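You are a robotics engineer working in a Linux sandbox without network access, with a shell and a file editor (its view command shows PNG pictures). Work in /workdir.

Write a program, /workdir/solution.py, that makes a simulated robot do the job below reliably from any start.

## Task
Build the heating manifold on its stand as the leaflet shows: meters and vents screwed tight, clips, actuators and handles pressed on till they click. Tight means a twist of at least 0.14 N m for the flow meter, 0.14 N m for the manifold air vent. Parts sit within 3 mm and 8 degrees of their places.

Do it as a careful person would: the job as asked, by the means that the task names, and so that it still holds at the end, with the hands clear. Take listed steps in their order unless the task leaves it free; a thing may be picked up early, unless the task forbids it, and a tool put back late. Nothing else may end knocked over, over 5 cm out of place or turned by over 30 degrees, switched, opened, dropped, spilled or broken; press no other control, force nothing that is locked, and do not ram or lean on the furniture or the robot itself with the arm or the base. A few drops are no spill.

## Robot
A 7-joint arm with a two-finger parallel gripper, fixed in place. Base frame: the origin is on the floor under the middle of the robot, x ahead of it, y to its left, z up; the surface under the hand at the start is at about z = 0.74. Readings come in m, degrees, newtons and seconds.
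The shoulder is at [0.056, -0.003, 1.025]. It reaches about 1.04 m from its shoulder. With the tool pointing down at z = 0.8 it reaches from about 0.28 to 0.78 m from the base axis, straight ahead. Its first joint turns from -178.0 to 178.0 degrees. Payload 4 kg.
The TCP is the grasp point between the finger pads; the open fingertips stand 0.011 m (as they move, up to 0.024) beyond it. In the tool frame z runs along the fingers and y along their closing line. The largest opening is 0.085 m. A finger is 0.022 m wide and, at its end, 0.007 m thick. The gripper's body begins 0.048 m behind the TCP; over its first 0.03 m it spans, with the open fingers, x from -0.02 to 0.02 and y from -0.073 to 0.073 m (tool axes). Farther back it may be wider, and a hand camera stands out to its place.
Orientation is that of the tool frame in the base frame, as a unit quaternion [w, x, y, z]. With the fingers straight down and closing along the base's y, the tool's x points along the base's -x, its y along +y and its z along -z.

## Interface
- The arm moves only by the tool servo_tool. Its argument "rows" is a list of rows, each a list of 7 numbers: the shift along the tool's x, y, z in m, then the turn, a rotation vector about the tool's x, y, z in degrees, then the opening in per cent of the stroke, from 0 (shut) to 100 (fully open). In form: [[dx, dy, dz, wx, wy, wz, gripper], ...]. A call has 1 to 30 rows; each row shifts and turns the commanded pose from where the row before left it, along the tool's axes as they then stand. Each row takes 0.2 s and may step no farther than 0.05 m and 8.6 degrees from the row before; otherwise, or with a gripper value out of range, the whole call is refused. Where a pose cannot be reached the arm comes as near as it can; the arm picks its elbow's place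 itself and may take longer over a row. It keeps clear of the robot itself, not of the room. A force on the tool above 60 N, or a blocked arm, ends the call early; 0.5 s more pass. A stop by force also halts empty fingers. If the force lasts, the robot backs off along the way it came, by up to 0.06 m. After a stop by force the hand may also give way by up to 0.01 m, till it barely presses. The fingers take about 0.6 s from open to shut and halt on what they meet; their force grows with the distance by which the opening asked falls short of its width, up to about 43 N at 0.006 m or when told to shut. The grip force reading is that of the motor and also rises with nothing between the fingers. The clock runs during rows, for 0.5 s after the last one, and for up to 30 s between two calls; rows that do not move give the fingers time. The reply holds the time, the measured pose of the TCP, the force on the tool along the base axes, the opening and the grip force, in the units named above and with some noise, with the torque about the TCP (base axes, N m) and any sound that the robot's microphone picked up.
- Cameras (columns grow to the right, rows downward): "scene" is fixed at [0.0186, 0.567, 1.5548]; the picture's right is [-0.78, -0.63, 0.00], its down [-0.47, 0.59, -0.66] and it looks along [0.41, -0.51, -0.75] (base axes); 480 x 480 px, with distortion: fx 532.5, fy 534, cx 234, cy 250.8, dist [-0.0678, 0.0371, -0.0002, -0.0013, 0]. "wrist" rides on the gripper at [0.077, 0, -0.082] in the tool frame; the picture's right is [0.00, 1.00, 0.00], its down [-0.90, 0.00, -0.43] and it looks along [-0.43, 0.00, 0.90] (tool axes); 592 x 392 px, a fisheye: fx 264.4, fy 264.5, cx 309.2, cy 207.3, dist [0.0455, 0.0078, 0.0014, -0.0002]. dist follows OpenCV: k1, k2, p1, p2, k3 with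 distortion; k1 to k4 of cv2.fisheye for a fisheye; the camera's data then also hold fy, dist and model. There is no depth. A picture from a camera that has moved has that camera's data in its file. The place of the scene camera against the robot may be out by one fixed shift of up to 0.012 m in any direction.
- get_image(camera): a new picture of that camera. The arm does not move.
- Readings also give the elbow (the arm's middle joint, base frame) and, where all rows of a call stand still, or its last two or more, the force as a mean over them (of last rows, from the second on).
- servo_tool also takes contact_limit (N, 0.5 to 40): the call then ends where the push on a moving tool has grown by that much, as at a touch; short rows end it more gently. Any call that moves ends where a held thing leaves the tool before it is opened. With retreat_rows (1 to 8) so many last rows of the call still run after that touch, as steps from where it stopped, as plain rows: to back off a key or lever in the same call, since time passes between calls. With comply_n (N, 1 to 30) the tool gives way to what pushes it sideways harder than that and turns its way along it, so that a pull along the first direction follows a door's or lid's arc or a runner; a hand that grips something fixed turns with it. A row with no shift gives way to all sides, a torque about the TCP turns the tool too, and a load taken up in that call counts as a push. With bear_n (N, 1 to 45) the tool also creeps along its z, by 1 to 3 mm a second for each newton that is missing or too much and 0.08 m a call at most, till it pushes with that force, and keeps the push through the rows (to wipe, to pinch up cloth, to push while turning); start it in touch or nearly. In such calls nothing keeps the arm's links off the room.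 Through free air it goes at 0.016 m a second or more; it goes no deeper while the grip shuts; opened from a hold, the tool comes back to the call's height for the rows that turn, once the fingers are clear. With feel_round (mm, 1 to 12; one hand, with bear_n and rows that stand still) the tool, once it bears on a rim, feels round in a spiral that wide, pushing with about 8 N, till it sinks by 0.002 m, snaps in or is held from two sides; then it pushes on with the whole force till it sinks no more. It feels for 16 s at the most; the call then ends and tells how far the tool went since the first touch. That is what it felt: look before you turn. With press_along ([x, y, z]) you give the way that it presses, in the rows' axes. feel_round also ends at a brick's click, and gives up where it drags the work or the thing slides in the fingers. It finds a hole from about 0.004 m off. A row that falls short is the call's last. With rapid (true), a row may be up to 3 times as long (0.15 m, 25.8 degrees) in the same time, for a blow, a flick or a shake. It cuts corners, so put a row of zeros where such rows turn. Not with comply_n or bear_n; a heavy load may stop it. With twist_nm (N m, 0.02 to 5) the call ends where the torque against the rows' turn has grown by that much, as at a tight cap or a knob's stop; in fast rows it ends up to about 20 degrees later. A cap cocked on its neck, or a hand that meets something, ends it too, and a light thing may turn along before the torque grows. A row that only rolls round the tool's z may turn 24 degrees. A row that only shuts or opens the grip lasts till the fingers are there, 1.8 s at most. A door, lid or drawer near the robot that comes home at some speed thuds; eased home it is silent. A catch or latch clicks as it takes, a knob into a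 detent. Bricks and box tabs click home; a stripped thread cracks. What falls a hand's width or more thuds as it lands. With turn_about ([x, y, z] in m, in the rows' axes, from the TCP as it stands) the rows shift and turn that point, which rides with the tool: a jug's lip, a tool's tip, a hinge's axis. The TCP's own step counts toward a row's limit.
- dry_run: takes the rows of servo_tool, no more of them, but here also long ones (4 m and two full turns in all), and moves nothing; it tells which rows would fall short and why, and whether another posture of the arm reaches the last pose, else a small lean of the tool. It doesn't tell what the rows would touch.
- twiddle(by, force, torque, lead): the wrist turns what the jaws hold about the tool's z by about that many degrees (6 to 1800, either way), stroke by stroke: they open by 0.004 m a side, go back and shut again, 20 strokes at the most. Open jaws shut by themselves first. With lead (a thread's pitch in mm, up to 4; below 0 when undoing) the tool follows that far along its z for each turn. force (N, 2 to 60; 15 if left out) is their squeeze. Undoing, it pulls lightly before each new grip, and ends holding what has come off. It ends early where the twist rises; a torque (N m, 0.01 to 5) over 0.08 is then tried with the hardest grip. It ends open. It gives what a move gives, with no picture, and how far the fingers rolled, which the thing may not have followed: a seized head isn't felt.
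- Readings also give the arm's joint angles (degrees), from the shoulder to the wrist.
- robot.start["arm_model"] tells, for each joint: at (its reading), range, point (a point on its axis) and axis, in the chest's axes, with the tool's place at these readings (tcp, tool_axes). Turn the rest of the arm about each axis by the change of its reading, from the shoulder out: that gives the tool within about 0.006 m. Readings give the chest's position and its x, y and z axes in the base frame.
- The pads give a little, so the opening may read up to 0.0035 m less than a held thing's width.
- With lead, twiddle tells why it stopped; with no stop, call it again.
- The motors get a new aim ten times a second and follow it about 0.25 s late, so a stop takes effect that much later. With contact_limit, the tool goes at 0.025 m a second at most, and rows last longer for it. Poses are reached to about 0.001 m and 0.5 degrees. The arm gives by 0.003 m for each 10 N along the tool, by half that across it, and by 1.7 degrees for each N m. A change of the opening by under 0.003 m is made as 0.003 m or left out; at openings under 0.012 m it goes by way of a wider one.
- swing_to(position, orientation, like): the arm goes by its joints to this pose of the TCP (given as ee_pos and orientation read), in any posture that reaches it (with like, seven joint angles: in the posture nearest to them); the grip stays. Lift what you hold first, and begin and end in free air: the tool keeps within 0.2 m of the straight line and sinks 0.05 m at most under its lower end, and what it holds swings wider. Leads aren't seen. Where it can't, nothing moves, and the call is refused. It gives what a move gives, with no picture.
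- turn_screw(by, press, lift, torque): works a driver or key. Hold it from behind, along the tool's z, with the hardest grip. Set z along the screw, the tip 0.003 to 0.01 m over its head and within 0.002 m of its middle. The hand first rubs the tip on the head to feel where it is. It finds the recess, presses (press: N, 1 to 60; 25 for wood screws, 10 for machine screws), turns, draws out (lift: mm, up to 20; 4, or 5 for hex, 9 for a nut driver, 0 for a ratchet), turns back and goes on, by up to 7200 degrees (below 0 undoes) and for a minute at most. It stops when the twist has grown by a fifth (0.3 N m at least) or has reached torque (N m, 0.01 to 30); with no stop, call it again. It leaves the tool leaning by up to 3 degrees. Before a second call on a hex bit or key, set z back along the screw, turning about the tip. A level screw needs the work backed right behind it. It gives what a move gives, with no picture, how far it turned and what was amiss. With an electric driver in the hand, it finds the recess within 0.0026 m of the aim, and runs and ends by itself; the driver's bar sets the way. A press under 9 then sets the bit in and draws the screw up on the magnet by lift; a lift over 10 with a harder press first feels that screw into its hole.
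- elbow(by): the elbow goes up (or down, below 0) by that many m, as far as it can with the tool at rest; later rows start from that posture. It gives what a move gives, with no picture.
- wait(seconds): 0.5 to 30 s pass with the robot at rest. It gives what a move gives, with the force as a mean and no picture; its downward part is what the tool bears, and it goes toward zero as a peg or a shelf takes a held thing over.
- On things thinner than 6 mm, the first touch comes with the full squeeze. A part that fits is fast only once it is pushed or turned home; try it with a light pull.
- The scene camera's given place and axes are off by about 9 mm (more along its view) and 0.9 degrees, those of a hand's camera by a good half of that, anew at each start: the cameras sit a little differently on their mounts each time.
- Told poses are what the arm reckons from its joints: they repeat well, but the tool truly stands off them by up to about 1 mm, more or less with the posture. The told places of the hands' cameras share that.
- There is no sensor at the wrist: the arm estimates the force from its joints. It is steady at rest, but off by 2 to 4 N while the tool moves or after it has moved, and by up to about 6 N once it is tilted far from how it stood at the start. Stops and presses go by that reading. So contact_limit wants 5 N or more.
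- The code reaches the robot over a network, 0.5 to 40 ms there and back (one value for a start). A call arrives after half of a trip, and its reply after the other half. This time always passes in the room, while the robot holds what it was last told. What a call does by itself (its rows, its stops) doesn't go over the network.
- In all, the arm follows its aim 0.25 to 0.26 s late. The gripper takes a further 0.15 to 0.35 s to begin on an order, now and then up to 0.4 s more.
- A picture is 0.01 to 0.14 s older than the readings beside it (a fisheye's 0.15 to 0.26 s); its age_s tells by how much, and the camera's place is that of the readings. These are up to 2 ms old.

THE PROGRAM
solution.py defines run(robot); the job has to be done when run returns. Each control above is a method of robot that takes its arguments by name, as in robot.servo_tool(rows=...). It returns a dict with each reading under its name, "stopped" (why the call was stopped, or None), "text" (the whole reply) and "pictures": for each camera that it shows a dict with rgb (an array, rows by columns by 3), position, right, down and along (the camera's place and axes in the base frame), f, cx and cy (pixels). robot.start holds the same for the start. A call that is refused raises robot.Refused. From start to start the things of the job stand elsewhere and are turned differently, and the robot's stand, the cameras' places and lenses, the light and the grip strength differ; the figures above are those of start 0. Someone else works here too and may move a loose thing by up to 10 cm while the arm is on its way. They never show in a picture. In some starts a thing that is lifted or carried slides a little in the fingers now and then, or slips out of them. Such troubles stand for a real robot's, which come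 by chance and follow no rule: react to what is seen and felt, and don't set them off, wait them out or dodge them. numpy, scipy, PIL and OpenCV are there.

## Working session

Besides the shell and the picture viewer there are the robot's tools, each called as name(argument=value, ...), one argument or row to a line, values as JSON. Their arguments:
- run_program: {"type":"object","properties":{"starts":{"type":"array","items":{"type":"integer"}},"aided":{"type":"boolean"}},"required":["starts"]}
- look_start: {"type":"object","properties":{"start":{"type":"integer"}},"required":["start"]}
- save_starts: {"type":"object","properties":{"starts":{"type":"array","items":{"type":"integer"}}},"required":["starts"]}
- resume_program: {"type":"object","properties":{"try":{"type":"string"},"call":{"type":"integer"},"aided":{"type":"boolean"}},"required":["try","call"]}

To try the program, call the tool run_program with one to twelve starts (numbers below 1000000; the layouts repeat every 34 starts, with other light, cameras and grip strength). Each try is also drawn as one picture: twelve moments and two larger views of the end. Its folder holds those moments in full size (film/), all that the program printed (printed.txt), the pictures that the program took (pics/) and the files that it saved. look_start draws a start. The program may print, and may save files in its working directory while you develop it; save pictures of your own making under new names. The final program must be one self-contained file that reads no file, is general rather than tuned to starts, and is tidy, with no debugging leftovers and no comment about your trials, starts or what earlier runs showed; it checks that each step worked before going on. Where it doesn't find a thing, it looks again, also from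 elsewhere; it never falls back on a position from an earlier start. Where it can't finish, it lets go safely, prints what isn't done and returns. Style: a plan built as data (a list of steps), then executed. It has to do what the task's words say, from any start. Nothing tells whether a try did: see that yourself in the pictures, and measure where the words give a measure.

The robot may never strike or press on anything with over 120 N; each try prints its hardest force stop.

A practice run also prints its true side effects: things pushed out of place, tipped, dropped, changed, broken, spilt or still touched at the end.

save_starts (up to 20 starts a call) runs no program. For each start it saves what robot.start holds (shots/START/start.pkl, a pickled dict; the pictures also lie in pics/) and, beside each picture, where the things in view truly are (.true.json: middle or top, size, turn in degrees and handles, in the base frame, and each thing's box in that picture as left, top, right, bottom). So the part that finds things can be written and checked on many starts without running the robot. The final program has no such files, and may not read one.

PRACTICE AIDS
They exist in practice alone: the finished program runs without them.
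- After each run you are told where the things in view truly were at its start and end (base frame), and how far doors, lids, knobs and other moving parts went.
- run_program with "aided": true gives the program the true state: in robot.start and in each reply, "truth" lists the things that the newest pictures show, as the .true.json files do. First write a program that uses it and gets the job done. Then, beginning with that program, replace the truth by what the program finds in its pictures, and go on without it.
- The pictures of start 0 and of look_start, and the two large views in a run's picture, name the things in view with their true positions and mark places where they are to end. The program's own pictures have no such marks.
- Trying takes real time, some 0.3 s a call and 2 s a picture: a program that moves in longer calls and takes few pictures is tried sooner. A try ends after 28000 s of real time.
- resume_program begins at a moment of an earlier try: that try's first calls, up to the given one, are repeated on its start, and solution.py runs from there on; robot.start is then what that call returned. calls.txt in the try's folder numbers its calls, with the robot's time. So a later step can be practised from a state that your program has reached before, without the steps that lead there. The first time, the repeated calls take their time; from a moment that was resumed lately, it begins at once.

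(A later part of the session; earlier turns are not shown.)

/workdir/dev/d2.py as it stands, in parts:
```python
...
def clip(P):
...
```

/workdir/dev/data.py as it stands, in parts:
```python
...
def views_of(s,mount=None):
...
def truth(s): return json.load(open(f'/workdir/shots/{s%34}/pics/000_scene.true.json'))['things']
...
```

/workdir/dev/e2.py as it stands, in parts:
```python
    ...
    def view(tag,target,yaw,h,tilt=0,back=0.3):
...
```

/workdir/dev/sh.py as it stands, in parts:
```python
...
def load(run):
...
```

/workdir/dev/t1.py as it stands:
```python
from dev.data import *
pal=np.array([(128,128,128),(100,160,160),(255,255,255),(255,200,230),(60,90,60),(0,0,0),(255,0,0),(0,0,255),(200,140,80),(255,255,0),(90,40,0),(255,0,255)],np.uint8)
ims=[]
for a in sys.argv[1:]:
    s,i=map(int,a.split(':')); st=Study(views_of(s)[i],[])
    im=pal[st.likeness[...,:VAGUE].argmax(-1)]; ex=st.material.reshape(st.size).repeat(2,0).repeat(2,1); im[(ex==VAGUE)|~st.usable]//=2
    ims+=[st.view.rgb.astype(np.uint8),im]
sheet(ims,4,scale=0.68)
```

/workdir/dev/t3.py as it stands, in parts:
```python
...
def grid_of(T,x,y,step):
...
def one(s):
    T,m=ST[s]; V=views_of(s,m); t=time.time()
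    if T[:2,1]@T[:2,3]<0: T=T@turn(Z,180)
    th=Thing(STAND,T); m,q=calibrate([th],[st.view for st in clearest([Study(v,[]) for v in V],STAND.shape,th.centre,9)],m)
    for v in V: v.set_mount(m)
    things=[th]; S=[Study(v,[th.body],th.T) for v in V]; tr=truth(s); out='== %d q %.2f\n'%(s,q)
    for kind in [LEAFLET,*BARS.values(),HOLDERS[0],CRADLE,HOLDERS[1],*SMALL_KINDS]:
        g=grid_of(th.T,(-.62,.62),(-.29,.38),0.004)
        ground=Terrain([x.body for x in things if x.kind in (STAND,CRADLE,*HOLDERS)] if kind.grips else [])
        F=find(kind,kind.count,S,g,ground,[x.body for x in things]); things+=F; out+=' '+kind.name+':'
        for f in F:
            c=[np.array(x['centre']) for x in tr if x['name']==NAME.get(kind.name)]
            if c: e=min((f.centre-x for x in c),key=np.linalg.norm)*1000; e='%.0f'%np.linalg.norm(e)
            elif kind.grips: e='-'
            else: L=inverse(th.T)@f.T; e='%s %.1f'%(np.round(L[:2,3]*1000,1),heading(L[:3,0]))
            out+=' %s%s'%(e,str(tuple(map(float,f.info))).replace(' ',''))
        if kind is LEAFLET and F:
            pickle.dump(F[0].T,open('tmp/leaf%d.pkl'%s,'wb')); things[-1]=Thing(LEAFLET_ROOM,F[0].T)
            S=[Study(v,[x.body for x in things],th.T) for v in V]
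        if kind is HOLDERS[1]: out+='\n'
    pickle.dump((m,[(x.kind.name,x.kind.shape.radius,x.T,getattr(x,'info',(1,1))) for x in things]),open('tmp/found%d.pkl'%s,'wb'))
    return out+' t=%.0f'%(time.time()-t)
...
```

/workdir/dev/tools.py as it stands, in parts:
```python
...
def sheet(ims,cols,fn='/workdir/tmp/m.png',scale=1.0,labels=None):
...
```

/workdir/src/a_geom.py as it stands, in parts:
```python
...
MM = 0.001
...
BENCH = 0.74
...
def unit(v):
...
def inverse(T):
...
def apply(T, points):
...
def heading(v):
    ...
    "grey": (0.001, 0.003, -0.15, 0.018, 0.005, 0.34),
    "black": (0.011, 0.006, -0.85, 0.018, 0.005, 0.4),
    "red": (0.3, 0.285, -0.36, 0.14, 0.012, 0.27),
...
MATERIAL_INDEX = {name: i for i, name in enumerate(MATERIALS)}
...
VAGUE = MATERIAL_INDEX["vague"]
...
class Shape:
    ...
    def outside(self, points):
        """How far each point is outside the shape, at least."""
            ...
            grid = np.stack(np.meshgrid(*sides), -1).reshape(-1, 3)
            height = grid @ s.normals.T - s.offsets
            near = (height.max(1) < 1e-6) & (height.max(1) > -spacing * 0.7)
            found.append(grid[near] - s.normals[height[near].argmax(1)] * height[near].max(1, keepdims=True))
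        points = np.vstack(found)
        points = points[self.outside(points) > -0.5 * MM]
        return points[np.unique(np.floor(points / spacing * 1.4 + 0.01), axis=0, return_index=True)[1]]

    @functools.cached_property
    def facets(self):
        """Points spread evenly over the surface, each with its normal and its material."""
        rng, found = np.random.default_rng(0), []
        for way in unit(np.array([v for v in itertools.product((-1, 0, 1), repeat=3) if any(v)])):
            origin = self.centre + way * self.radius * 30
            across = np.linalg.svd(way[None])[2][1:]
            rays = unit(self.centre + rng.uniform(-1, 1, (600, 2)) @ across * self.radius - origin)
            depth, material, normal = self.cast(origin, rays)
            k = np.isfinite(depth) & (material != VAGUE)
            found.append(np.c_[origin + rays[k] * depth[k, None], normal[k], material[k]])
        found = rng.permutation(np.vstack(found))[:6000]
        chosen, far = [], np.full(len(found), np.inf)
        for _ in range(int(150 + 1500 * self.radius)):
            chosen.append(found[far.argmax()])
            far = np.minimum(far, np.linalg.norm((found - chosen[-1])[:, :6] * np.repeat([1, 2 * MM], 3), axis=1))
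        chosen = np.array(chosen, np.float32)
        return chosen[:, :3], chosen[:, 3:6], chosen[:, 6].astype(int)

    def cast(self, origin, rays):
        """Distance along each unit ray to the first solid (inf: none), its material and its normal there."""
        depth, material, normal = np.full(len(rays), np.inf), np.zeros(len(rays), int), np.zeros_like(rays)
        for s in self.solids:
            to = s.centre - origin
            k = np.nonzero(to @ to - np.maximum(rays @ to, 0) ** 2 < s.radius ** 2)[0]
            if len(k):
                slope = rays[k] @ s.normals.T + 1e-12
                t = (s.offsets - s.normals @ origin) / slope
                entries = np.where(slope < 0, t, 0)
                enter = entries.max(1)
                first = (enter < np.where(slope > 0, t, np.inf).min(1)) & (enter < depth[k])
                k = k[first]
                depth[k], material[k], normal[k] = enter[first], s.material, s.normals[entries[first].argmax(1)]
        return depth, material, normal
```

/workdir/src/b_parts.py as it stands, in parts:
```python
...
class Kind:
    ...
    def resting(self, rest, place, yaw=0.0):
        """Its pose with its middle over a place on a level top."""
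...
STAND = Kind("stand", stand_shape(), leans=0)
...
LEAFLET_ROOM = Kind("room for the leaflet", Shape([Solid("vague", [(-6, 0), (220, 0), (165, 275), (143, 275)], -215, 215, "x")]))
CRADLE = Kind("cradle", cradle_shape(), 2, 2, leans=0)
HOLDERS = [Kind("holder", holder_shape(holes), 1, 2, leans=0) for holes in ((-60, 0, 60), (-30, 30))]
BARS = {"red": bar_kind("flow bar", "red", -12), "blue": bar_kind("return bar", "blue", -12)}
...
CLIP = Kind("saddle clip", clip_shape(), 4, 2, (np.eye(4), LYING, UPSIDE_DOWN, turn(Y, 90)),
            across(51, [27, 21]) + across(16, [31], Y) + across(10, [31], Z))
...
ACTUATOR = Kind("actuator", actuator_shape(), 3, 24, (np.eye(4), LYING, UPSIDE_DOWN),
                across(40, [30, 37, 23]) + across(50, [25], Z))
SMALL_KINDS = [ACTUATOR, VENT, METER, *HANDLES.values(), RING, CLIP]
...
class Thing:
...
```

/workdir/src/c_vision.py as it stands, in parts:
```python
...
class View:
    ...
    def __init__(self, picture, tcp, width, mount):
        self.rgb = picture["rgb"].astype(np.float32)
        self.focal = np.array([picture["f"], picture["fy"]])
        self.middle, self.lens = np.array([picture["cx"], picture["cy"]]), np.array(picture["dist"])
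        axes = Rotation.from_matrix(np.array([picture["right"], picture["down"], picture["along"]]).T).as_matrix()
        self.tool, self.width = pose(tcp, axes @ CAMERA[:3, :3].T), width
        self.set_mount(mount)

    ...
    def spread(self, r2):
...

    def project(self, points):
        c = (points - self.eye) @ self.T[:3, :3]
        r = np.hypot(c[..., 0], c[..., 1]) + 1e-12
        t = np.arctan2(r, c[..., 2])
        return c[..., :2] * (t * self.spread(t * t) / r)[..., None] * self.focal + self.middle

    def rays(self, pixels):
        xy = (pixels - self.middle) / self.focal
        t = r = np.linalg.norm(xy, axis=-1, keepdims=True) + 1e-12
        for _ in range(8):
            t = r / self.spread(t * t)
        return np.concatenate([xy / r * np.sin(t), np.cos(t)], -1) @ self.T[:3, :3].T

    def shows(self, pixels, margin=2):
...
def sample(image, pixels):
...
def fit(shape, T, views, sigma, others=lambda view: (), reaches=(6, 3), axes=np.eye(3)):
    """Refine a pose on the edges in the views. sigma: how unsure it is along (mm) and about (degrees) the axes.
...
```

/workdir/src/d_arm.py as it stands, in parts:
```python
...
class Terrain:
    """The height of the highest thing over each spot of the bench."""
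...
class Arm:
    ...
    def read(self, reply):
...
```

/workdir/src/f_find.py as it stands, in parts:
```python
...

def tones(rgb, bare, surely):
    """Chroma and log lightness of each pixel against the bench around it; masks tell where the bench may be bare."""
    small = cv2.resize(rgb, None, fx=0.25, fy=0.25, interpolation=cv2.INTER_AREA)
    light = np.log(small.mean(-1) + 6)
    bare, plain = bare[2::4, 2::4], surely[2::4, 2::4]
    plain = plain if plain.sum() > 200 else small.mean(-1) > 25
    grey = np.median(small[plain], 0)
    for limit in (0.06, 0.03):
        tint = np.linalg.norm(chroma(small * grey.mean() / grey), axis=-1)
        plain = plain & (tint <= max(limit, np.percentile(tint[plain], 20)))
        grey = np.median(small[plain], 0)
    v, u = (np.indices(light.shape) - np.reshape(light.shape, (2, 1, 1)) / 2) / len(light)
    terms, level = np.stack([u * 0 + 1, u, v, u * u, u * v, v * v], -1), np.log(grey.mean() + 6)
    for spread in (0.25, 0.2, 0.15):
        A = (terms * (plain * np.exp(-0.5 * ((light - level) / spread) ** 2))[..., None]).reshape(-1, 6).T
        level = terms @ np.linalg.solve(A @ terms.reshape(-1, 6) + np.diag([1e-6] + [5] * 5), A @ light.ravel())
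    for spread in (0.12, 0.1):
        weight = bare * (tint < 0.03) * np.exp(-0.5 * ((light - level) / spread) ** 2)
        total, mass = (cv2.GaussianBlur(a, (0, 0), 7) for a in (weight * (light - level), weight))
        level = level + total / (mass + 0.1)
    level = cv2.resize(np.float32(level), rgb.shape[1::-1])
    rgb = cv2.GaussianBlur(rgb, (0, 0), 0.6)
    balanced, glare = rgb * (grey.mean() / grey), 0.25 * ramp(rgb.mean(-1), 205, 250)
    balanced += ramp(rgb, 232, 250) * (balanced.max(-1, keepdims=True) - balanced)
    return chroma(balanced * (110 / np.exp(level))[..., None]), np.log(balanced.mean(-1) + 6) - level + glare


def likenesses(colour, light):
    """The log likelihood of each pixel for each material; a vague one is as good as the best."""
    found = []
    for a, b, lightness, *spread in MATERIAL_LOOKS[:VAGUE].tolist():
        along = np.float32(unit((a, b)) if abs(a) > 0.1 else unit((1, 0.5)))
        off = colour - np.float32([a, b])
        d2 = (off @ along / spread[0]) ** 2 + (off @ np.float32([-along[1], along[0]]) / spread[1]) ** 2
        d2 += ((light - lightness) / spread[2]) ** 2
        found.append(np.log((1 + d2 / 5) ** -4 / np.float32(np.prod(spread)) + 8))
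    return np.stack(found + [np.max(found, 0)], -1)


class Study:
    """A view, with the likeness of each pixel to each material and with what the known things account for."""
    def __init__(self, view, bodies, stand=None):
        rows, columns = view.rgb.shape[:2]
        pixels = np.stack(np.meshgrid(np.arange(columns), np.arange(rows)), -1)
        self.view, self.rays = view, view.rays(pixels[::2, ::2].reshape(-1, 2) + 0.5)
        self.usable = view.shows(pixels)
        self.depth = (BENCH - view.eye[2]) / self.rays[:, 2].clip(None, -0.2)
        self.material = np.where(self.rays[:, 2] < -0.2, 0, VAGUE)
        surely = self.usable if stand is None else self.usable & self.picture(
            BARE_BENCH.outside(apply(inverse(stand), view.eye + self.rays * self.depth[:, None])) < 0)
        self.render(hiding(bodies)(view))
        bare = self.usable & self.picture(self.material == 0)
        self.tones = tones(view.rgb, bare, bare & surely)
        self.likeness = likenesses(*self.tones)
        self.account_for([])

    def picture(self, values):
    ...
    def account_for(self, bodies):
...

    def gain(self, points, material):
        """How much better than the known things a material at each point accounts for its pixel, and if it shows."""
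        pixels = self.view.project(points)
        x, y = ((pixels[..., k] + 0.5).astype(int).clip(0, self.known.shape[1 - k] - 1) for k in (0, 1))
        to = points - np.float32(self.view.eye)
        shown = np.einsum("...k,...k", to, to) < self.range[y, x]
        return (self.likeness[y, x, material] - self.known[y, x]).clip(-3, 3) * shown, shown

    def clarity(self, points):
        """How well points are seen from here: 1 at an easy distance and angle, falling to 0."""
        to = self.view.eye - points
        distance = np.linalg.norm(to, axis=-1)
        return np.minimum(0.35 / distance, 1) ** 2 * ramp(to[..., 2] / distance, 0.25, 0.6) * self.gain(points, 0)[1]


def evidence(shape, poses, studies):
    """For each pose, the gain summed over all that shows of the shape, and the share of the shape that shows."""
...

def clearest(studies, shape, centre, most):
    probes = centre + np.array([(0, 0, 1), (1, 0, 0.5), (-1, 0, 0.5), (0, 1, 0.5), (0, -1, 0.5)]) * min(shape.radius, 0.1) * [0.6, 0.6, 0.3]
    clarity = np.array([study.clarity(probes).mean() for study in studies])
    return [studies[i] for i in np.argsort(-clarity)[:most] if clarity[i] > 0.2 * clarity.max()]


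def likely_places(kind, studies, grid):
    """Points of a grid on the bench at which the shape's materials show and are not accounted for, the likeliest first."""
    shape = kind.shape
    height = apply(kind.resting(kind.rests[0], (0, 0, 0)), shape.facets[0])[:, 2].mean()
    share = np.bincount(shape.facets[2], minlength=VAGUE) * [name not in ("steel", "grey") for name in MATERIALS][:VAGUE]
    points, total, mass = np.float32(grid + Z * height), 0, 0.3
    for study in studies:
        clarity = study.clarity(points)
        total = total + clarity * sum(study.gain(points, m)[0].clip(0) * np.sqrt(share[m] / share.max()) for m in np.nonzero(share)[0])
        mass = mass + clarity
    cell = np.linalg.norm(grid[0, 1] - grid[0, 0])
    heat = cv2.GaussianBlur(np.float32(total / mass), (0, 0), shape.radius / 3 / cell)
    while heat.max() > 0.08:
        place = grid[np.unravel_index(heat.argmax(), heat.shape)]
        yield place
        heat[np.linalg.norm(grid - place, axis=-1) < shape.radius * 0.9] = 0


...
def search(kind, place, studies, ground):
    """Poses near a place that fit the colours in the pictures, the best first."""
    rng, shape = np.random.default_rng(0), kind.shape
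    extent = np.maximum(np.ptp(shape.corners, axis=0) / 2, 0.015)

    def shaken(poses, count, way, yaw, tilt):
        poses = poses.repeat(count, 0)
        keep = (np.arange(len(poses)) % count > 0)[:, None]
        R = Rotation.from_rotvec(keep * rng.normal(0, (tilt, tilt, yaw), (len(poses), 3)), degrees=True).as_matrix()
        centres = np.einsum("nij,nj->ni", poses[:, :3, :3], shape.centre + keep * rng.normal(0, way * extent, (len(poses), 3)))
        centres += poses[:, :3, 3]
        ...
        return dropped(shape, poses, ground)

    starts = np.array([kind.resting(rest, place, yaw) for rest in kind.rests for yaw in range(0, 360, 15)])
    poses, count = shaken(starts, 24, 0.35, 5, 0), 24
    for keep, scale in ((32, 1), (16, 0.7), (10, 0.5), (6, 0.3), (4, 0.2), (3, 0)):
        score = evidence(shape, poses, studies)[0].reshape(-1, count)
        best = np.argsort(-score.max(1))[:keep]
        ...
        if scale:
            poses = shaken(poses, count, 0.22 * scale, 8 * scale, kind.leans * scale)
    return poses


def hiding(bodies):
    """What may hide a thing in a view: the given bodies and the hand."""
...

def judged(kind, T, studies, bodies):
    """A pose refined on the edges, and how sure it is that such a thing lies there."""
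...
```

View /workdir/tmp/m.png

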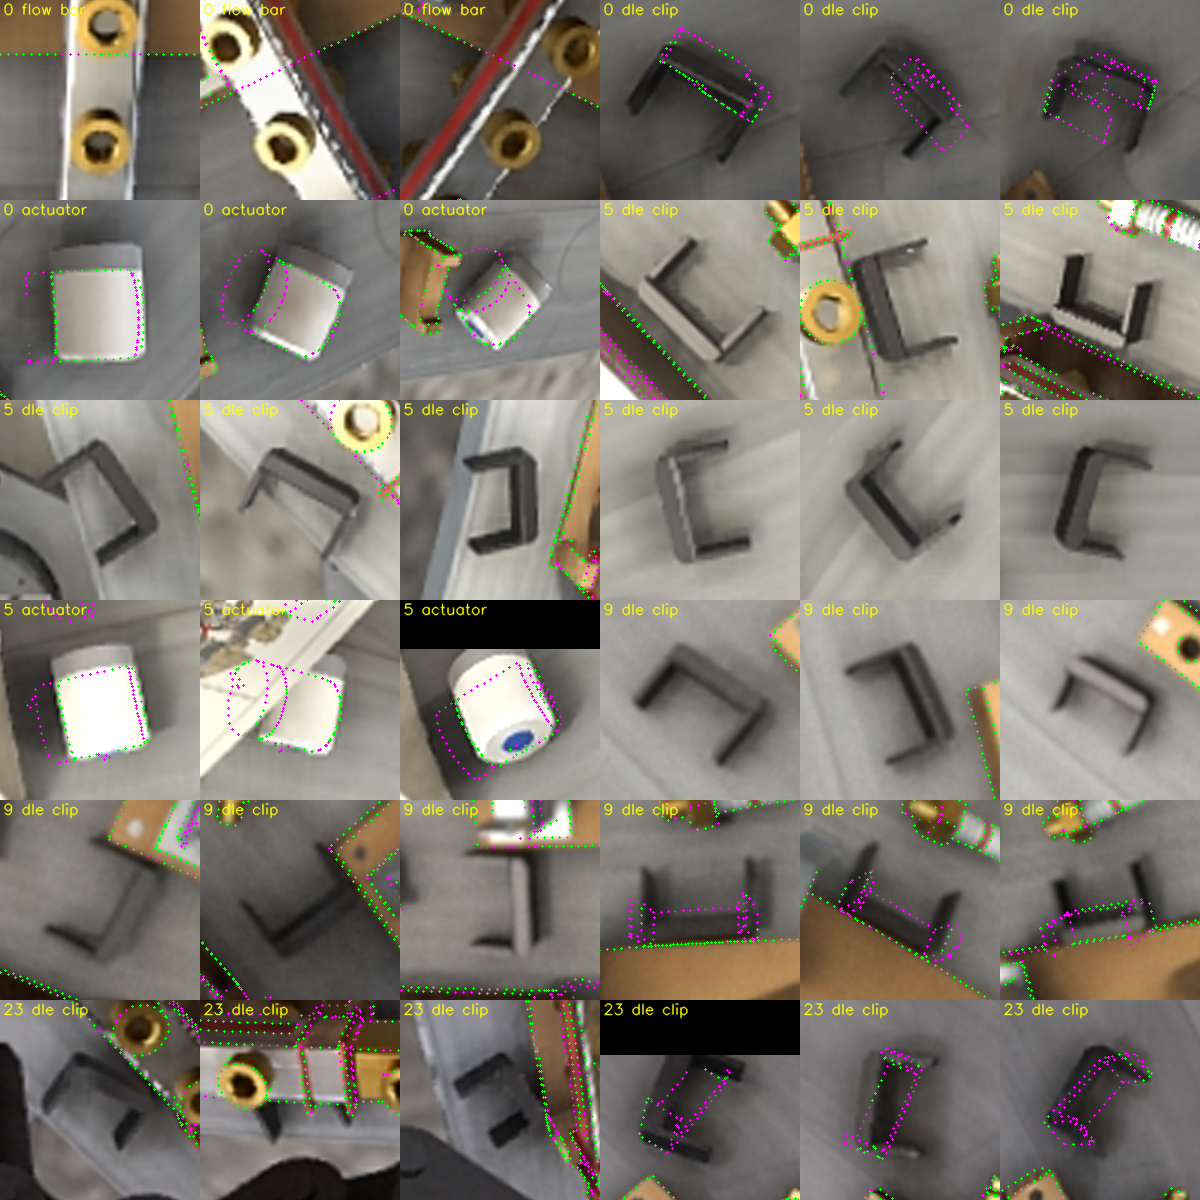

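```bash
cd /workdir && cat > dev/t7.py <<'E'
from dev.data import *
K={k.name+str(round(k.shape.radius,3)):k for k in [STAND,LEAFLET_ROOM,CRADLE,*HOLDERS,*BARS.values(),*SMALL_KINDS]}
def true_poses(t):
    c=np.array(t['centre']); p=c*[1,1,0]+Z*BENCH
    if t['name']=='saddle clip': return CLIP,[CLIP.resting(CLIP.rests[1 if t['tilt']>45 else 0],p,t['yaw']+y) for y in (90,-90)]
    if t['name']=='valve actuator': return ACTUATOR,[ACTUATOR.resting(ACTUATOR.rests[1],p,y) for y in range(0,360,20)]
    return None,[]
for s in map(int,sys.argv[1:]):
    m,F=pickle.load(open('tmp/found%d.pkl'%s,'rb')); V=views_of(s,m); th=[Thing(K[n+str(round(r,3))],T) for n,r,T,i in F if i[0]>.2 and i[1]>.4 and n not in('saddle clip','actuator') or n=='room for the leaflet']
    B=[x.body for x in th]; S=[Study(v,B,th[0].T) for v in V]; ground=Terrain([x.body for x in th if x.kind in (STAND,CRADLE,*HOLDERS)])
    for t in truth(s):
        k,P=true_poses(t)
        if not k: continue
        c=np.array(t['centre']); near=clearest(S,k.shape,c,5)
        if not near: print(s,'unseen'); continue
        J=max([judged(k,T,near,B) for T in P],key=lambda j:j[1]); t0=time.time(); R=search(k,c*[1,1,0]+[0.004,-0.006,BENCH],near[:3],ground); t1=time.time()
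        print(s,k.name[-4:],'true ev %.2f sup %.2f'%(evidence(k.shape,J[0][None],near[:3])[0][0],J[2]),'| found',*['%.2f(%d)'%(e,np.linalg.norm(apply(T,k.shape.centre)-apply(J[0],k.shape.centre))*1000) for e,T in zip(evidence(k.shape,R,near[:3])[0],R)],'%.1f'%(t1-t0))
E
export OMP_NUM_THREADS=1 OPENBLAS_NUM_THREADS=1; python3 -m dev.t7 0 5 > tmp/a.txt & python3 -m dev.t7 9 6; wait; cat tmp/a.txt
```

```text
9 clip true ev 4.39 sup 0.51 | found 5.16(3) 5.14(2) 5.07(6) 0.3
9 clip true ev 3.04 sup 0.44 | found 3.72(5) 3.67(5) 3.62(22) 0.3
9 clip true ev 4.03 sup 0.41 | found 5.70(11) 5.65(5) 5.65(11) 0.3
9 clip true ev 6.35 sup 0.39 | found 7.02(2) 7.01(2) 6.97(1) 0.3
9 ator true ev 5.83 sup 0.60 | found 5.82(0) 5.75(8) 5.73(8) 0.3
9 ator true ev 4.46 sup 0.59 | found 5.04(2) 4.99(2) 4.89(1) 0.3
9 ator true ev 5.88 sup 0.57 | found 6.17(1) 6.17(1) 6.14(1) 0.3
6 clip true ev 3.94 sup 0.54 | found 4.93(5) 4.89(4) 4.86(6) 0.3
6 clip true ev 3.33 sup 0.51 | found 4.25(4) 4.23(5) 4.16(5) 0.3
6 clip true ev 7.42 sup 0.48 | found 7.56(1) 7.47(1) 7.38(2) 0.3
6 clip true ev 2.97 sup 0.48 | found 3.96(8) 3.96(5) 3.92(11) 0.3
6 ator true ev 5.92 sup 0.63 | found 5.99(0) 5.98(1) 5.73(2) 0.3
6 ator true ev 4.66 sup 0.59 | found 5.01(0) 4.89(1) 4.88(1) 0.3
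6 ator true ev 5.33 sup 0.59 | found 5.47(0) 5.41(1) 5.35(1) 0.3
0 clip true ev 6.87 sup 0.43 | found 7.47(12) 7.47(14) 7.46(13) 0.3
0 clip true ev 6.60 sup 0.54 | found 6.98(0) 6.94(12) 6.84(13) 0.3
0 clip true ev 6.47 sup 0.56 | found 7.25(3) 7.25(5) 7.18(5) 0.3
0 clip true ev 6.61 sup 0.46 | found 7.50(19) 7.49(19) 7.15(19) 0.3
0 ator true ev 5.39 sup 0.63 | found 5.65(1) 5.62(1) 5.59(1) 0.3
0 ator true ev 6.65 sup 0.68 | found 6.80(1) 6.73(2) 6.70(0) 0.3
0 ator true ev 4.06 sup 0.69 | found 5.27(9) 5.20(8) 5.17(9) 0.3
5 clip true ev 3.69 sup 0.67 | found 4.68(4) 4.61(5) 4.49(3) 0.3
5 clip true ev 5.57 sup 0.70 | found 5.78(0) 5.77(0) 5.76(0) 0.3
5 clip true ev 5.19 sup 0.63 | found 5.79(2) 5.65(13) 5.64(2) 0.3
5 clip true ev 5.73 sup 0.60 | found 5.69(0) 5.64(0) 5.63(0) 0.3
5 ator true ev 5.78 sup 0.62 | found 5.88(1) 5.88(0) 5.69(2) 0.3
5 ator true ev 5.63 sup 0.62 | found 6.51(9) 6.32(8) 6.11(6) 0.3
5 ator true ev 4.51 sup 0.68 | found 4.67(2) 4.66(1) 4.61(2) 0.3
```

```bash
cd /workdir && python3 - <<'E'
p='/workdir/src/a_geom.py'; s=open(p).read()
s=s.replace('''    "black": (0.011''','''    "shade": (0.008, 0.004, -0.4, 0.018, 0.005, 0.22),
    "black": (0.011''')
s=s.replace('''    def cast(self, origin, rays):''','''    @functools.cached_property
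    def ridges(self):
        """Points spread along the outer edges: places, directions, the normals on both sides, and sharpness."""
        length = np.linalg.norm(self.edges[:, 1] - self.edges[:, 0], axis=1)
        length *= np.concatenate([np.full(len(s.edges), s.material != VAGUE) for s in self.solids])
        marks = (np.arange(900) + 0.5) / 900 * length.sum()
        k = np.searchsorted(np.cumsum(length), marks)
        along = self.edges[k, 1] - self.edges[k, 0]
        points = self.edges[k, 1] - along * ((np.cumsum(length)[k] - marks) / length[k])[:, None]
        outer = np.all([self.outside(points + (self.sides[k, i] - 0.3 * self.sides[k, 1 - i]) * 0.5 * MM) > 0 for i in (0, 1)], 0)
        return np.float32(points[outer]), np.float32(unit(along[outer])), np.float32(self.sides[k[outer]]), self.sharp[k[outer]]

    def cast(self, origin, rays):''')
open(p,'w').write(s)
p='/workdir/src/f_find.py'; s=open(p).read()
s=s.replace('''    return np.stack(found + [np.max(found, 0)], -1)
''','''    found[0] = np.logaddexp(found[0], found[MATERIAL_INDEX["shade"]] - 1)
    return np.stack(found + [np.max(found, 0)], -1)


def grain(colour, light):
    """How plainly an edge runs through each pixel, as a complex number whose angle is twice that of the edge."""
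    layers = np.float32(np.dstack([light, colour * 3]))
    slope = (cv2.Sobel(layers, -1, 0, 1) - 1j * cv2.Sobel(layers, -1, 1, 0)) / 8
    doubled = (slope ** 2).sum(-1) / ((np.abs(slope) ** 2).sum(-1) + 0.06 ** 2)
    doubled = np.dstack([doubled.real, doubled.imag])
    return (cv2.GaussianBlur(doubled, (0, 0), 0.6) + cv2.GaussianBlur(doubled, (0, 0), 2.5)).view(np.complex64)[..., 0]
''')
s=s.replace('''        self.likeness = likenesses(*self.tones)
''','''        self.likeness, self.grain = likenesses(*self.tones), grain(*self.tones)
''')
old=s[s.index("    def gain("):s.index("    def clarity(")]
new='''    def locate(self, points):
        """The pixel of each point: exactly, as row and column, and whether nothing known hides the point."""
        pixels, to = self.view.project(points), points - np.float32(self.view.eye)
        x, y = ((pixels[..., k] + 0.5).astype(int).clip(0, self.known.shape[1 - k] - 1) for k in (0, 1))
        return pixels, y, x, np.einsum("...k,...k", to, to) < self.range[y, x]

    def gain(self, points, material):
        """How much better than the known things a material at each point accounts for its pixel, and if it shows."""
        _, y, x, shown = self.locate(points)
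        return (self.likeness[y, x, material] - self.known[y, x]).clip(-3, 3) * shown, shown

    def edges_along(self, points, directions):
        pixels, y, x, shown = self.locate(points)
        way = (self.view.project(points + directions * MM) - pixels) @ [1, 1j]
        return (self.grain[y, x] * way.conj() ** 2).real / (np.abs(way) ** 2 + 0.02) * shown

'''
s=s.replace(old,new)
s=s.replace('''def clearest(''','''def edge_evidence(shape, poses, studies):
    """For each pose, how well the pictures' edges run along those of the shape."""
    points, directions, sides, sharp = shape.ridges
    R, origins, total = np.float32(poses[:, :3, :3]), np.float32(poses[:, :3, 3]), 0
    for study in studies:
        toward = np.einsum("nk,nkj->nj", np.float32(study.view.eye) - origins, R) - np.float32(shape.centre)
        one, other = toward @ sides[:, 0].T > 0, toward @ sides[:, 1].T > 0
        drawn = (one != other) + np.float32(0.4) * (one & other & sharp)
        n, k = np.nonzero(drawn)
        turned = [np.einsum("nij,nj->ni", R[n], a[k]) for a in (points, directions)]
        total = total + np.bincount(n, study.edges_along(turned[0] + origins[n], turned[1]) * drawn[n, k], len(R)) / drawn.sum(1).mean()
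    return total


def clearest(''')
s=s.replace('''        score = evidence(shape, poses, studies)[0].reshape(-1, count)''','''        score = (evidence(shape, poses, studies)[0] + LAM * edge_evidence(shape, poses, studies)).reshape(-1, count)''')
s=s.replace("def tones(","LAM = 3\ndef tones(")
open(p,'w').write(s)
p='/workdir/src/c_vision.py'; s=open(p).read()
old=s[s.index("    def project(self, points):"):s.index("    def rays(")]
new='''    def project(self, points):
        eye, axes, focal, middle = (a.astype(points.dtype) for a in (self.eye, self.T[:3, :3], self.focal, self.middle))
        c = (points - eye) @ axes
        r = np.hypot(c[..., 0], c[..., 1]) + 1e-12
        t = np.arctan2(r, c[..., 2])
        return c[..., :2] * (t * self.spread(t * t) / r)[..., None] * focal + middle

'''
s=s.replace(old,new).replace('''np.array(picture["dist"])''','''picture["dist"]''')
open(p,'w').write(s)
p='/workdir/dev/t7.py'; s=open(p).read()
s=s.replace("for s in map(int,sys.argv[1:]):","_e=evidence\ndef evidence(sh,P,st): return _e(sh,P,st)[0]+LAM*edge_evidence(sh,P,st),0\nfor s in map(int,sys.argv[1:]):")
open(p,'w').write(s)
p='/workdir/dev/t1.py'; s=open(p).read()
s=s.replace("(60,90,60),","(60,90,60),(90,90,90),")
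open(p,'w').write(s)
E
export OMP_NUM_THREADS=1 OPENBLAS_NUM_THREADS=1; python3 -m dev.t7 0 5 > tmp/a.txt & python3 -m dev.t7 9 6; wait; cat tmp/a.txt
```

```text
9 clip true ev 9.11 sup 0.51 | found 9.81(1) 9.74(2) 9.54(2) 2.1
9 clip true ev 8.10 sup 0.44 | found 8.51(0) 8.35(1) 8.25(1) 1.9
9 clip true ev 8.13 sup 0.41 | found 9.66(2) 9.62(2) 9.59(3) 1.9
9 clip true ev 11.31 sup 0.39 | found 11.62(0) 11.53(1) 11.50(0) 1.9
9 ator true ev 13.69 sup 0.60 | found 13.75(0) 13.72(0) 13.70(0) 0.7
9 ator true ev 9.85 sup 0.59 | found 10.13(1) 9.93(1) 9.88(1) 0.6
9 ator true ev 12.32 sup 0.57 | found 12.52(0) 12.52(0) 12.39(0) 0.6
6 clip true ev 9.32 sup 0.54 | found 9.77(1) 9.68(0) 9.50(0) 1.8
6 clip true ev 7.71 sup 0.51 | found 8.07(0) 8.06(1) 8.02(1) 1.8
6 clip true ev 12.71 sup 0.48 | found 12.79(0) 12.78(0) 12.75(0) 1.9
6 clip true ev 7.64 sup 0.48 | found 8.17(1) 7.96(1) 7.22(6) 1.8
6 ator true ev 12.69 sup 0.63 | found 13.09(0) 12.93(0) 12.80(0) 0.6
6 ator true ev 10.44 sup 0.59 | found 10.73(1) 10.66(1) 10.65(0) 0.6
6 ator true ev 12.28 sup 0.59 | found 12.34(1) 12.33(0) 12.28(0) 0.6
0 clip true ev 10.97 sup 0.43 | found 10.60(1) 10.39(1) 10.39(2) 2.0
0 clip true ev 11.41 sup 0.54 | found 11.57(0) 11.47(0) 11.36(0) 1.9
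0 clip true ev 11.14 sup 0.56 | found 11.43(1) 11.43(1) 11.42(1) 1.8
0 clip true ev 9.97 sup 0.46 | found 10.01(0) 9.87(1) 9.80(0) 1.9
0 ator true ev 11.20 sup 0.63 | found 11.56(0) 11.42(0) 11.38(0) 0.6
0 ator true ev 14.12 sup 0.68 | found 14.25(0) 14.16(1) 14.09(0) 0.6
0 ator true ev 8.67 sup 0.69 | found 9.22(1) 9.20(1) 9.03(0) 0.6
5 clip true ev 9.68 sup 0.67 | found 10.13(1) 10.11(0) 9.91(1) 1.8
5 clip true ev 10.89 sup 0.70 | found 11.02(0) 10.97(0) 10.74(0) 1.8
5 clip true ev 9.56 sup 0.63 | found 9.62(0) 9.56(0) 9.53(0) 1.8
5 clip true ev 9.94 sup 0.60 | found 9.97(0) 9.87(0) 9.61(0) 1.8
5 ator true ev 12.99 sup 0.62 | found 13.06(0) 13.04(0) 12.98(0) 0.6
5 ator true ev 12.69 sup 0.62 | found 12.85(0) 12.79(0) 12.76(0) 0.6
5 ator true ev 9.29 sup 0.68 | found 9.39(0) 9.27(1) 9.17(0) 0.6
```

```bash
cd /workdir && python3 - <<'E'
p='/workdir/src/a_geom.py'; s=open(p).read()
old=s[s.index("        return np.float32(points[outer])"):s.index("    def cast(self")]
new='''        keep = np.nonzero(outer)[0]
        keep = keep[::int(self.sharp[k[keep]].sum() / (120 + 1000 * self.radius)) + 1]
        return np.float32(points[keep]), np.float32(unit(along[keep])), np.float32(self.sides[k[keep]]), self.sharp[k[keep]]

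'''
s=s.replace(old,new); open(p,'w').write(s)
p='/workdir/src/f_find.py'; s=open(p).read()
s=s.replace("LAM = 3\n","").replace("LAM * edge","3 * edge")
s=s.replace('''(0, 0), shape.radius / 3 / cell)''','''(0, 0), np.median(np.ptp(shape.corners, axis=0)) / 3.5 / cell)''')
s=s.replace("< shape.radius * 0.9] = 0","< shape.radius * 0.8] = 0").replace("heat.max() > 0.08","heat.max() > 0.05")
s=s.replace('''    poses, count = shaken(starts, 24, 0.35, 5, 0), 24
    for keep, scale in ((32, 1), (16, 0.7), (10, 0.5), (6, 0.3), (4, 0.2), (3, 0)):''','''    count = 2000 // len(starts)
    poses = shaken(starts, count, 0.45, 5, 0)
    for keep, scale in ((24, 1), (16, 0.7), (10, 0.5), (6, 0.3), (3, 0.15), (1, 0)):''')
s=s.replace('''kind.leans * scale)
    return poses
''','''kind.leans * scale)
    return poses[0]
''').replace('''"""Poses near a place that fit the colours in the pictures, the best first."""''','''"""The pose near a place that best fits the colours and edges in the pictures."""''')
old=s[s.index("def judged("):]
new='''def refined(kind, T, studies, bodies):
    tilt = kind.leans * 0.5
    return fit(kind.shape, T, [s.view for s in studies], (3, 3, 1.5 if tilt else 0, tilt, tilt, 5), hiding(bodies), (5, 3))[0]


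def sureness(kind, T, studies):
    """How well colours and edges bear out that a thing lies so: about 1 if it does, under 0.4 if it doesn't."""
    (colours,), (seen,) = evidence(kind.shape, T[None], studies)
    edges = edge_evidence(kind.shape, T[None], studies)[0]
    return colours / (seen + 0.3), edges / (seen + 0.3)


def find(kind, count, studies, grid, ground, bodies):
    """Up to count things of a kind that the known bodies do not account for."""
    candidates, found = [], []
    for place in itertools.islice(likely_places(kind, studies, grid), count + 4):
        near = clearest(studies, kind.shape, place, 5)
        if near:
            T = refined(kind, search(kind, place, near[:3], ground), near, bodies)
            candidates.append((T, clearest(studies, kind.shape, apply(T, kind.shape.centre), 5)))
    candidates = [c for c in candidates if c[1]]
    def sc(c):
        a, b = sureness(kind, *c)
        return max(a, 0) * max(b, 0)
    while len(found) < count and candidates:
        T, near = max(candidates, key=sc)
        found.append(Thing(kind, T))
        found[-1].info = tuple(np.round(sureness(kind, T, near), 2))
        for study in studies:
            study.account_for([found[-1].body])
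    if found:
        found[-1].info += tuple(np.round(sureness(kind, *max(candidates, key=sc)), 2))
    return found
'''
s=s.replace(old,new); open(p,'w').write(s)
p='/workdir/dev/t3.py'; s=open(p).read()
s=s.replace("out+=' '+kind.name+':'","out+=' '+kind.name[-4:]+':'").replace("e='%s %.1f'%(np.round(L[:2,3]*1000,1),heading(L[:3,0]))","e='%d,%d'%tuple(L[:2,3]*1000)")
s=s.replace("str(tuple(map(float,f.info))).replace(' ','')","'('+','.join('%d'%(x*100) for x in f.info)+')'")
open(p,'w').write(s)
E
export OMP_NUM_THREADS=1 OPENBLAS_NUM_THREADS=1; python3 -m dev.t3 | cut -c1-400
```

```text
== 0 q 0.49
 flet: -3,197(194,56,0,56)  bar: 128(47,54,59,19)  bar: 131(36,47,33,8) lder: -259,70(277,90,267,43) adle: -185,-189(264,61) 194,-189(268,57,-2,61) lder: -374,-59(266,97,-7,89)
 ator: 3(186,76) 2(129,72) 2(95,60,-11,60) vent: 2(234,56) 189(229,51,18,30) eter: 3(150,50) 2(150,47) 2(125,47,-28,53) ndle: -(266,56,132,30) ndle: -(272,55,0,56) ring: 3(275,111) 2(269,108) 2(238,108,0,100) clip: 3(172,79) 2(161,80) 2(154,80) 2(136,87,49,36) t=58
== 5 q 0.65
 flet: 20,205(161,60,-1,68)  bar: 2(122,57,54,56)  bar: 1(107,57,-28,53) lder: -260,70(250,87,163,44) adle: -185,-190(108,77) -418,-68(-79,15,-31,14) lder: -14,69(-28,35,-15,35)
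 ator: 1(170,88) 1(141,70) 1(118,66,150,6) vent: 285(249,49) 1(197,48,93,4) eter: 1(163,45) 1(130,41) 241(172,5,54,9) ndle: -(270,56,151,31) ndle: -(49,4,52,0) ring: 1(275,105) 2(249,106) 0(269,97,0,97) clip: 254(77,18) 150(81,12) 278(92,11) 232(110,5,122,2) t=57
== 6 q 0.52
 flet: 8,208(158,51,-4,53)  bar: 2(135,63,42,75)  bar: 3(83,69,37,3) lder: -259,70(279,89,168,63) adle: 194,-189(236,56) -184,-189(33,94,9,16) lder: -374,-59(259,94,-4,84)
 ator: 2(163,77) 2(141,71) 2(96,70,-18,62) vent: 2(216,54) 128(217,49,-6,46) eter: 3(159,48) 2(143,43) 2(117,43,-21,50) ndle: -(277,63,91,27) ndle: -(282,60,0,62) ring: 2(252,109) 3(254,101) 1(231,102,-3,92) clip: 2(186,75) 2(118,91) 265(141,34) 235(101,27,90,28) t=58
== 9 q 0.46
 flet: 18,203(180,56,-3,56)  bar: 2(132,57,40,46)  bar: 1(80,43,97,2) lder: -259,70(280,89,265,44) adle: 195,-189(264,59) -184,-189(63,91,-2,59) lder: -374,-59(266,94,-6,87)
 ator: 1(156,83) 1(128,72) 0(97,66,-12,62) vent: 318(227,48) 1(219,38,-6,43) eter: 1(166,47) 1(142,48) 0(143,46,-30,50) ndle: -(272,60,96,27) ndle: -(281,56,3,53) ring: 1(272,113) 1(256,108) 0(247,103,0,108) clip: 1(176,85) 1(125,77) 1(92,87) 78(46,33,130,10) t=58
== 15 q 0.64
 flet: -11,225(42,83,-7,75)  bar: 2(114,55,94,23)  bar: 2(101,56,121,21) lder: -404,-59(176,73,215,52) adle: 194,-190(218,73) -185,-189(139,77,104,28) lder: -277,71(135,40,123,24)
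 ator: 2(115,71) 197(200,38) 227(112,41,212,15) vent: 100(221,44) 2(133,47,166,28) eter: 2(111,28) 274(153,17) 171(136,8,81,1) ndle: -(272,59,132,43) ndle: -(269,56,0,56) ring: 2(223,87) 2(0,83) 2(0,83,0,83) clip: 2(168,79) 2(148,80) 1(143,74) 183(109,55,32,36) t=47
== 21 q 0.64
 flet: -373,-26(-104,73,-20,71)  bar: 378(45,71,39,75)  bar: 2(25,64,-78,6) lder: 205,-189(60,124,38,112) adle: 194,-189(85,125) -273,67(5,28,-13,119) lder: -270,157(19,28,-20,32)
 ator: 1(142,71) 1(87,65) 1(-17,53,-17,53) vent: 333(165,25) 350(103,28,36,26) eter: 1(79,37) 87(36,20) 125(17,13,8,7) ndle: -(271,50,40,24) ndle: -(283,55,1,56) ring: 2(94,71) 85(11,30) 101(-32,17,-122,15) clip: 2(170,67) 2(167,51) 2(65,73) 219(22,28,-10,68) t=46
== 23 q 0.58
 flet: 0,213(191,49,0,49)  bar: 3(148,61,59,60)  bar: 3(78,56,-240,0) lder: -259,70(276,94,85,68) adle: -184,-189(97,87) 194,-189(70,88,-83,11) lder: -374,-59(223,82,-11,74)
 ator: 5(202,84) 4(164,93) 3(120,80,-13,63) vent: 4(245,49) 127(208,52,19,26) eter: 4(134,49) 4(119,45) 5(75,55,-32,47) ndle: -(277,59,91,22) ndle: -(273,57,0,56) ring: 5(275,112) 4(260,112) 3(260,112,-2,104) clip: 5(185,80) 6(178,70) 4(163,56) 2(103,59,-6,79) t=51
== 26 q 0.63
 flet: 7,191(165,66,-17,46)  bar: 381(38,47,60,26)  bar: 378(62,27,1,11) lder: -259,70(268,93,135,63) adle: 194,-189(98,83) -387,-67(-27,18,-28,18) lder: -227,-179(50,65,-131,17)
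 ator: 2(170,95) 1(179,83) 1(135,77,150,7) vent: 2(222,53) 262(79,8,7,33) eter: 1(179,56) 1(163,45) 2(154,46,152,9) ndle: -(278,60,118,31) ndle: -(281,62,85,24) ring: 1(275,112) 2(243,111) 2(221,98,3,95) clip: 1(172,80) 1(181,67) 1(136,76) 163(163,16,15,20) t=51
== 29 q 0.62
 flet: -156,166(62,90,2,80)  bar: 2(109,64,50,66)  bar: 2(89,67,-32,66) lder: -405,-59(115,54,17,17) adle: 195,-189(73,109) -184,-189(68,102,-21,107) lder: 41,216(56,16,7,4)
 ator: 1(150,74) 159(191,56) 1(127,75,105,77) vent: 12(147,36) 241(10,21,-52,19) eter: 1(95,37) 1(65,39) 373(101,16,37,38) ndle: -(260,54,52,22) ndle: -(273,56,20,23) ring: 1(252,111) 1(0,102) 1(0,100,0,99) clip: 1(213,74) 1(202,70) 142(68,44) 263(87,34,6,28) t=49
== 32 q 0.51
 flet: 23,193(197,61,-8,76)  bar: 3(128,64,45,60)  bar: 3(76,61,3,13) lder: -260,70(279,92,143,93) adle: 195,-189(113,83) -184,-189(26,102,-75,19) lder: -374,-59(252,102,-7,91)
 ator: 4(174,81) 3(171,77) 3(164,67,-15,68) vent: 367(224,47) 3(184,55,1,20) eter: 3(143,42) 2(119,47) 3(-25,46,-25,46) ndle: -(267,56,84,24) ndle: -(276,50,0,51) ring: 4(273,115) 3(274,112) 2(273,110,0,105) clip: 3(145,81) 4(135,81) 3(167,63) 3(117,72,-6,63) t=56
```

```bash
cd /workdir && cat > dev/t8.py <<'E'
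from dev.data import *
from dev.t3 import grid_of
K={k.name+str(round(k.shape.radius,3)):k for k in [STAND,LEAFLET_ROOM,CRADLE,*HOLDERS,*BARS.values(),*SMALL_KINDS]}
ims=[]
for a in sys.argv[1:]:
    s,name=a.split(':'); s=int(s); kind=eval(name)
    m,F=pickle.load(open('tmp/found%d.pkl'%s,'rb')); V=views_of(s,m); th=[Thing(K[n+str(round(r,3))],T) for n,r,T,i in F]; th=th[:[x.kind for x in th].index(kind)]
    S=[Study(v,[x.body for x in th],th[0].T) for v in V]; g=grid_of(th[0].T,(-.62,.62),(-.29,.38),0.004)
    it=likely_places(kind,S,g); p=[next(it)]; heat=it.gi_frame.f_locals['heat'].copy(); p+=list(itertools.islice(it,9))
    acc=0;W=1e-6
    for st in S: w=st.clarity(np.float32(g))[...,None]**4; acc=acc+w*sample(st.view.rgb,st.view.project(g)); W=W+w
    im=np.uint8(acc/W*.6); im[...,1]=np.clip(im[...,1]+heat/heat.max()*200,0,255); im=cv2.resize(np.ascontiguousarray(im.transpose(1,0,2)[::-1]),None,fx=2.4,fy=2.4)
    for i,q in enumerate(p):
        L=apply(inverse(th[0].T),q); cv2.putText(im,str(i),(int((L[0]+.62)/.004*2.4)-4,int((.38-L[1])/.004*2.4)+4),0,.45,(255,0,255),1)
    ims.append(im)
sheet(ims,2,labels=sys.argv[1:])
E
python3 -m dev.t8 5:CLIP 5:METER "26:BARS['red']" "0:BARS['red']" 6:CLIP 9:CLIP
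```

```text
(no output)
```

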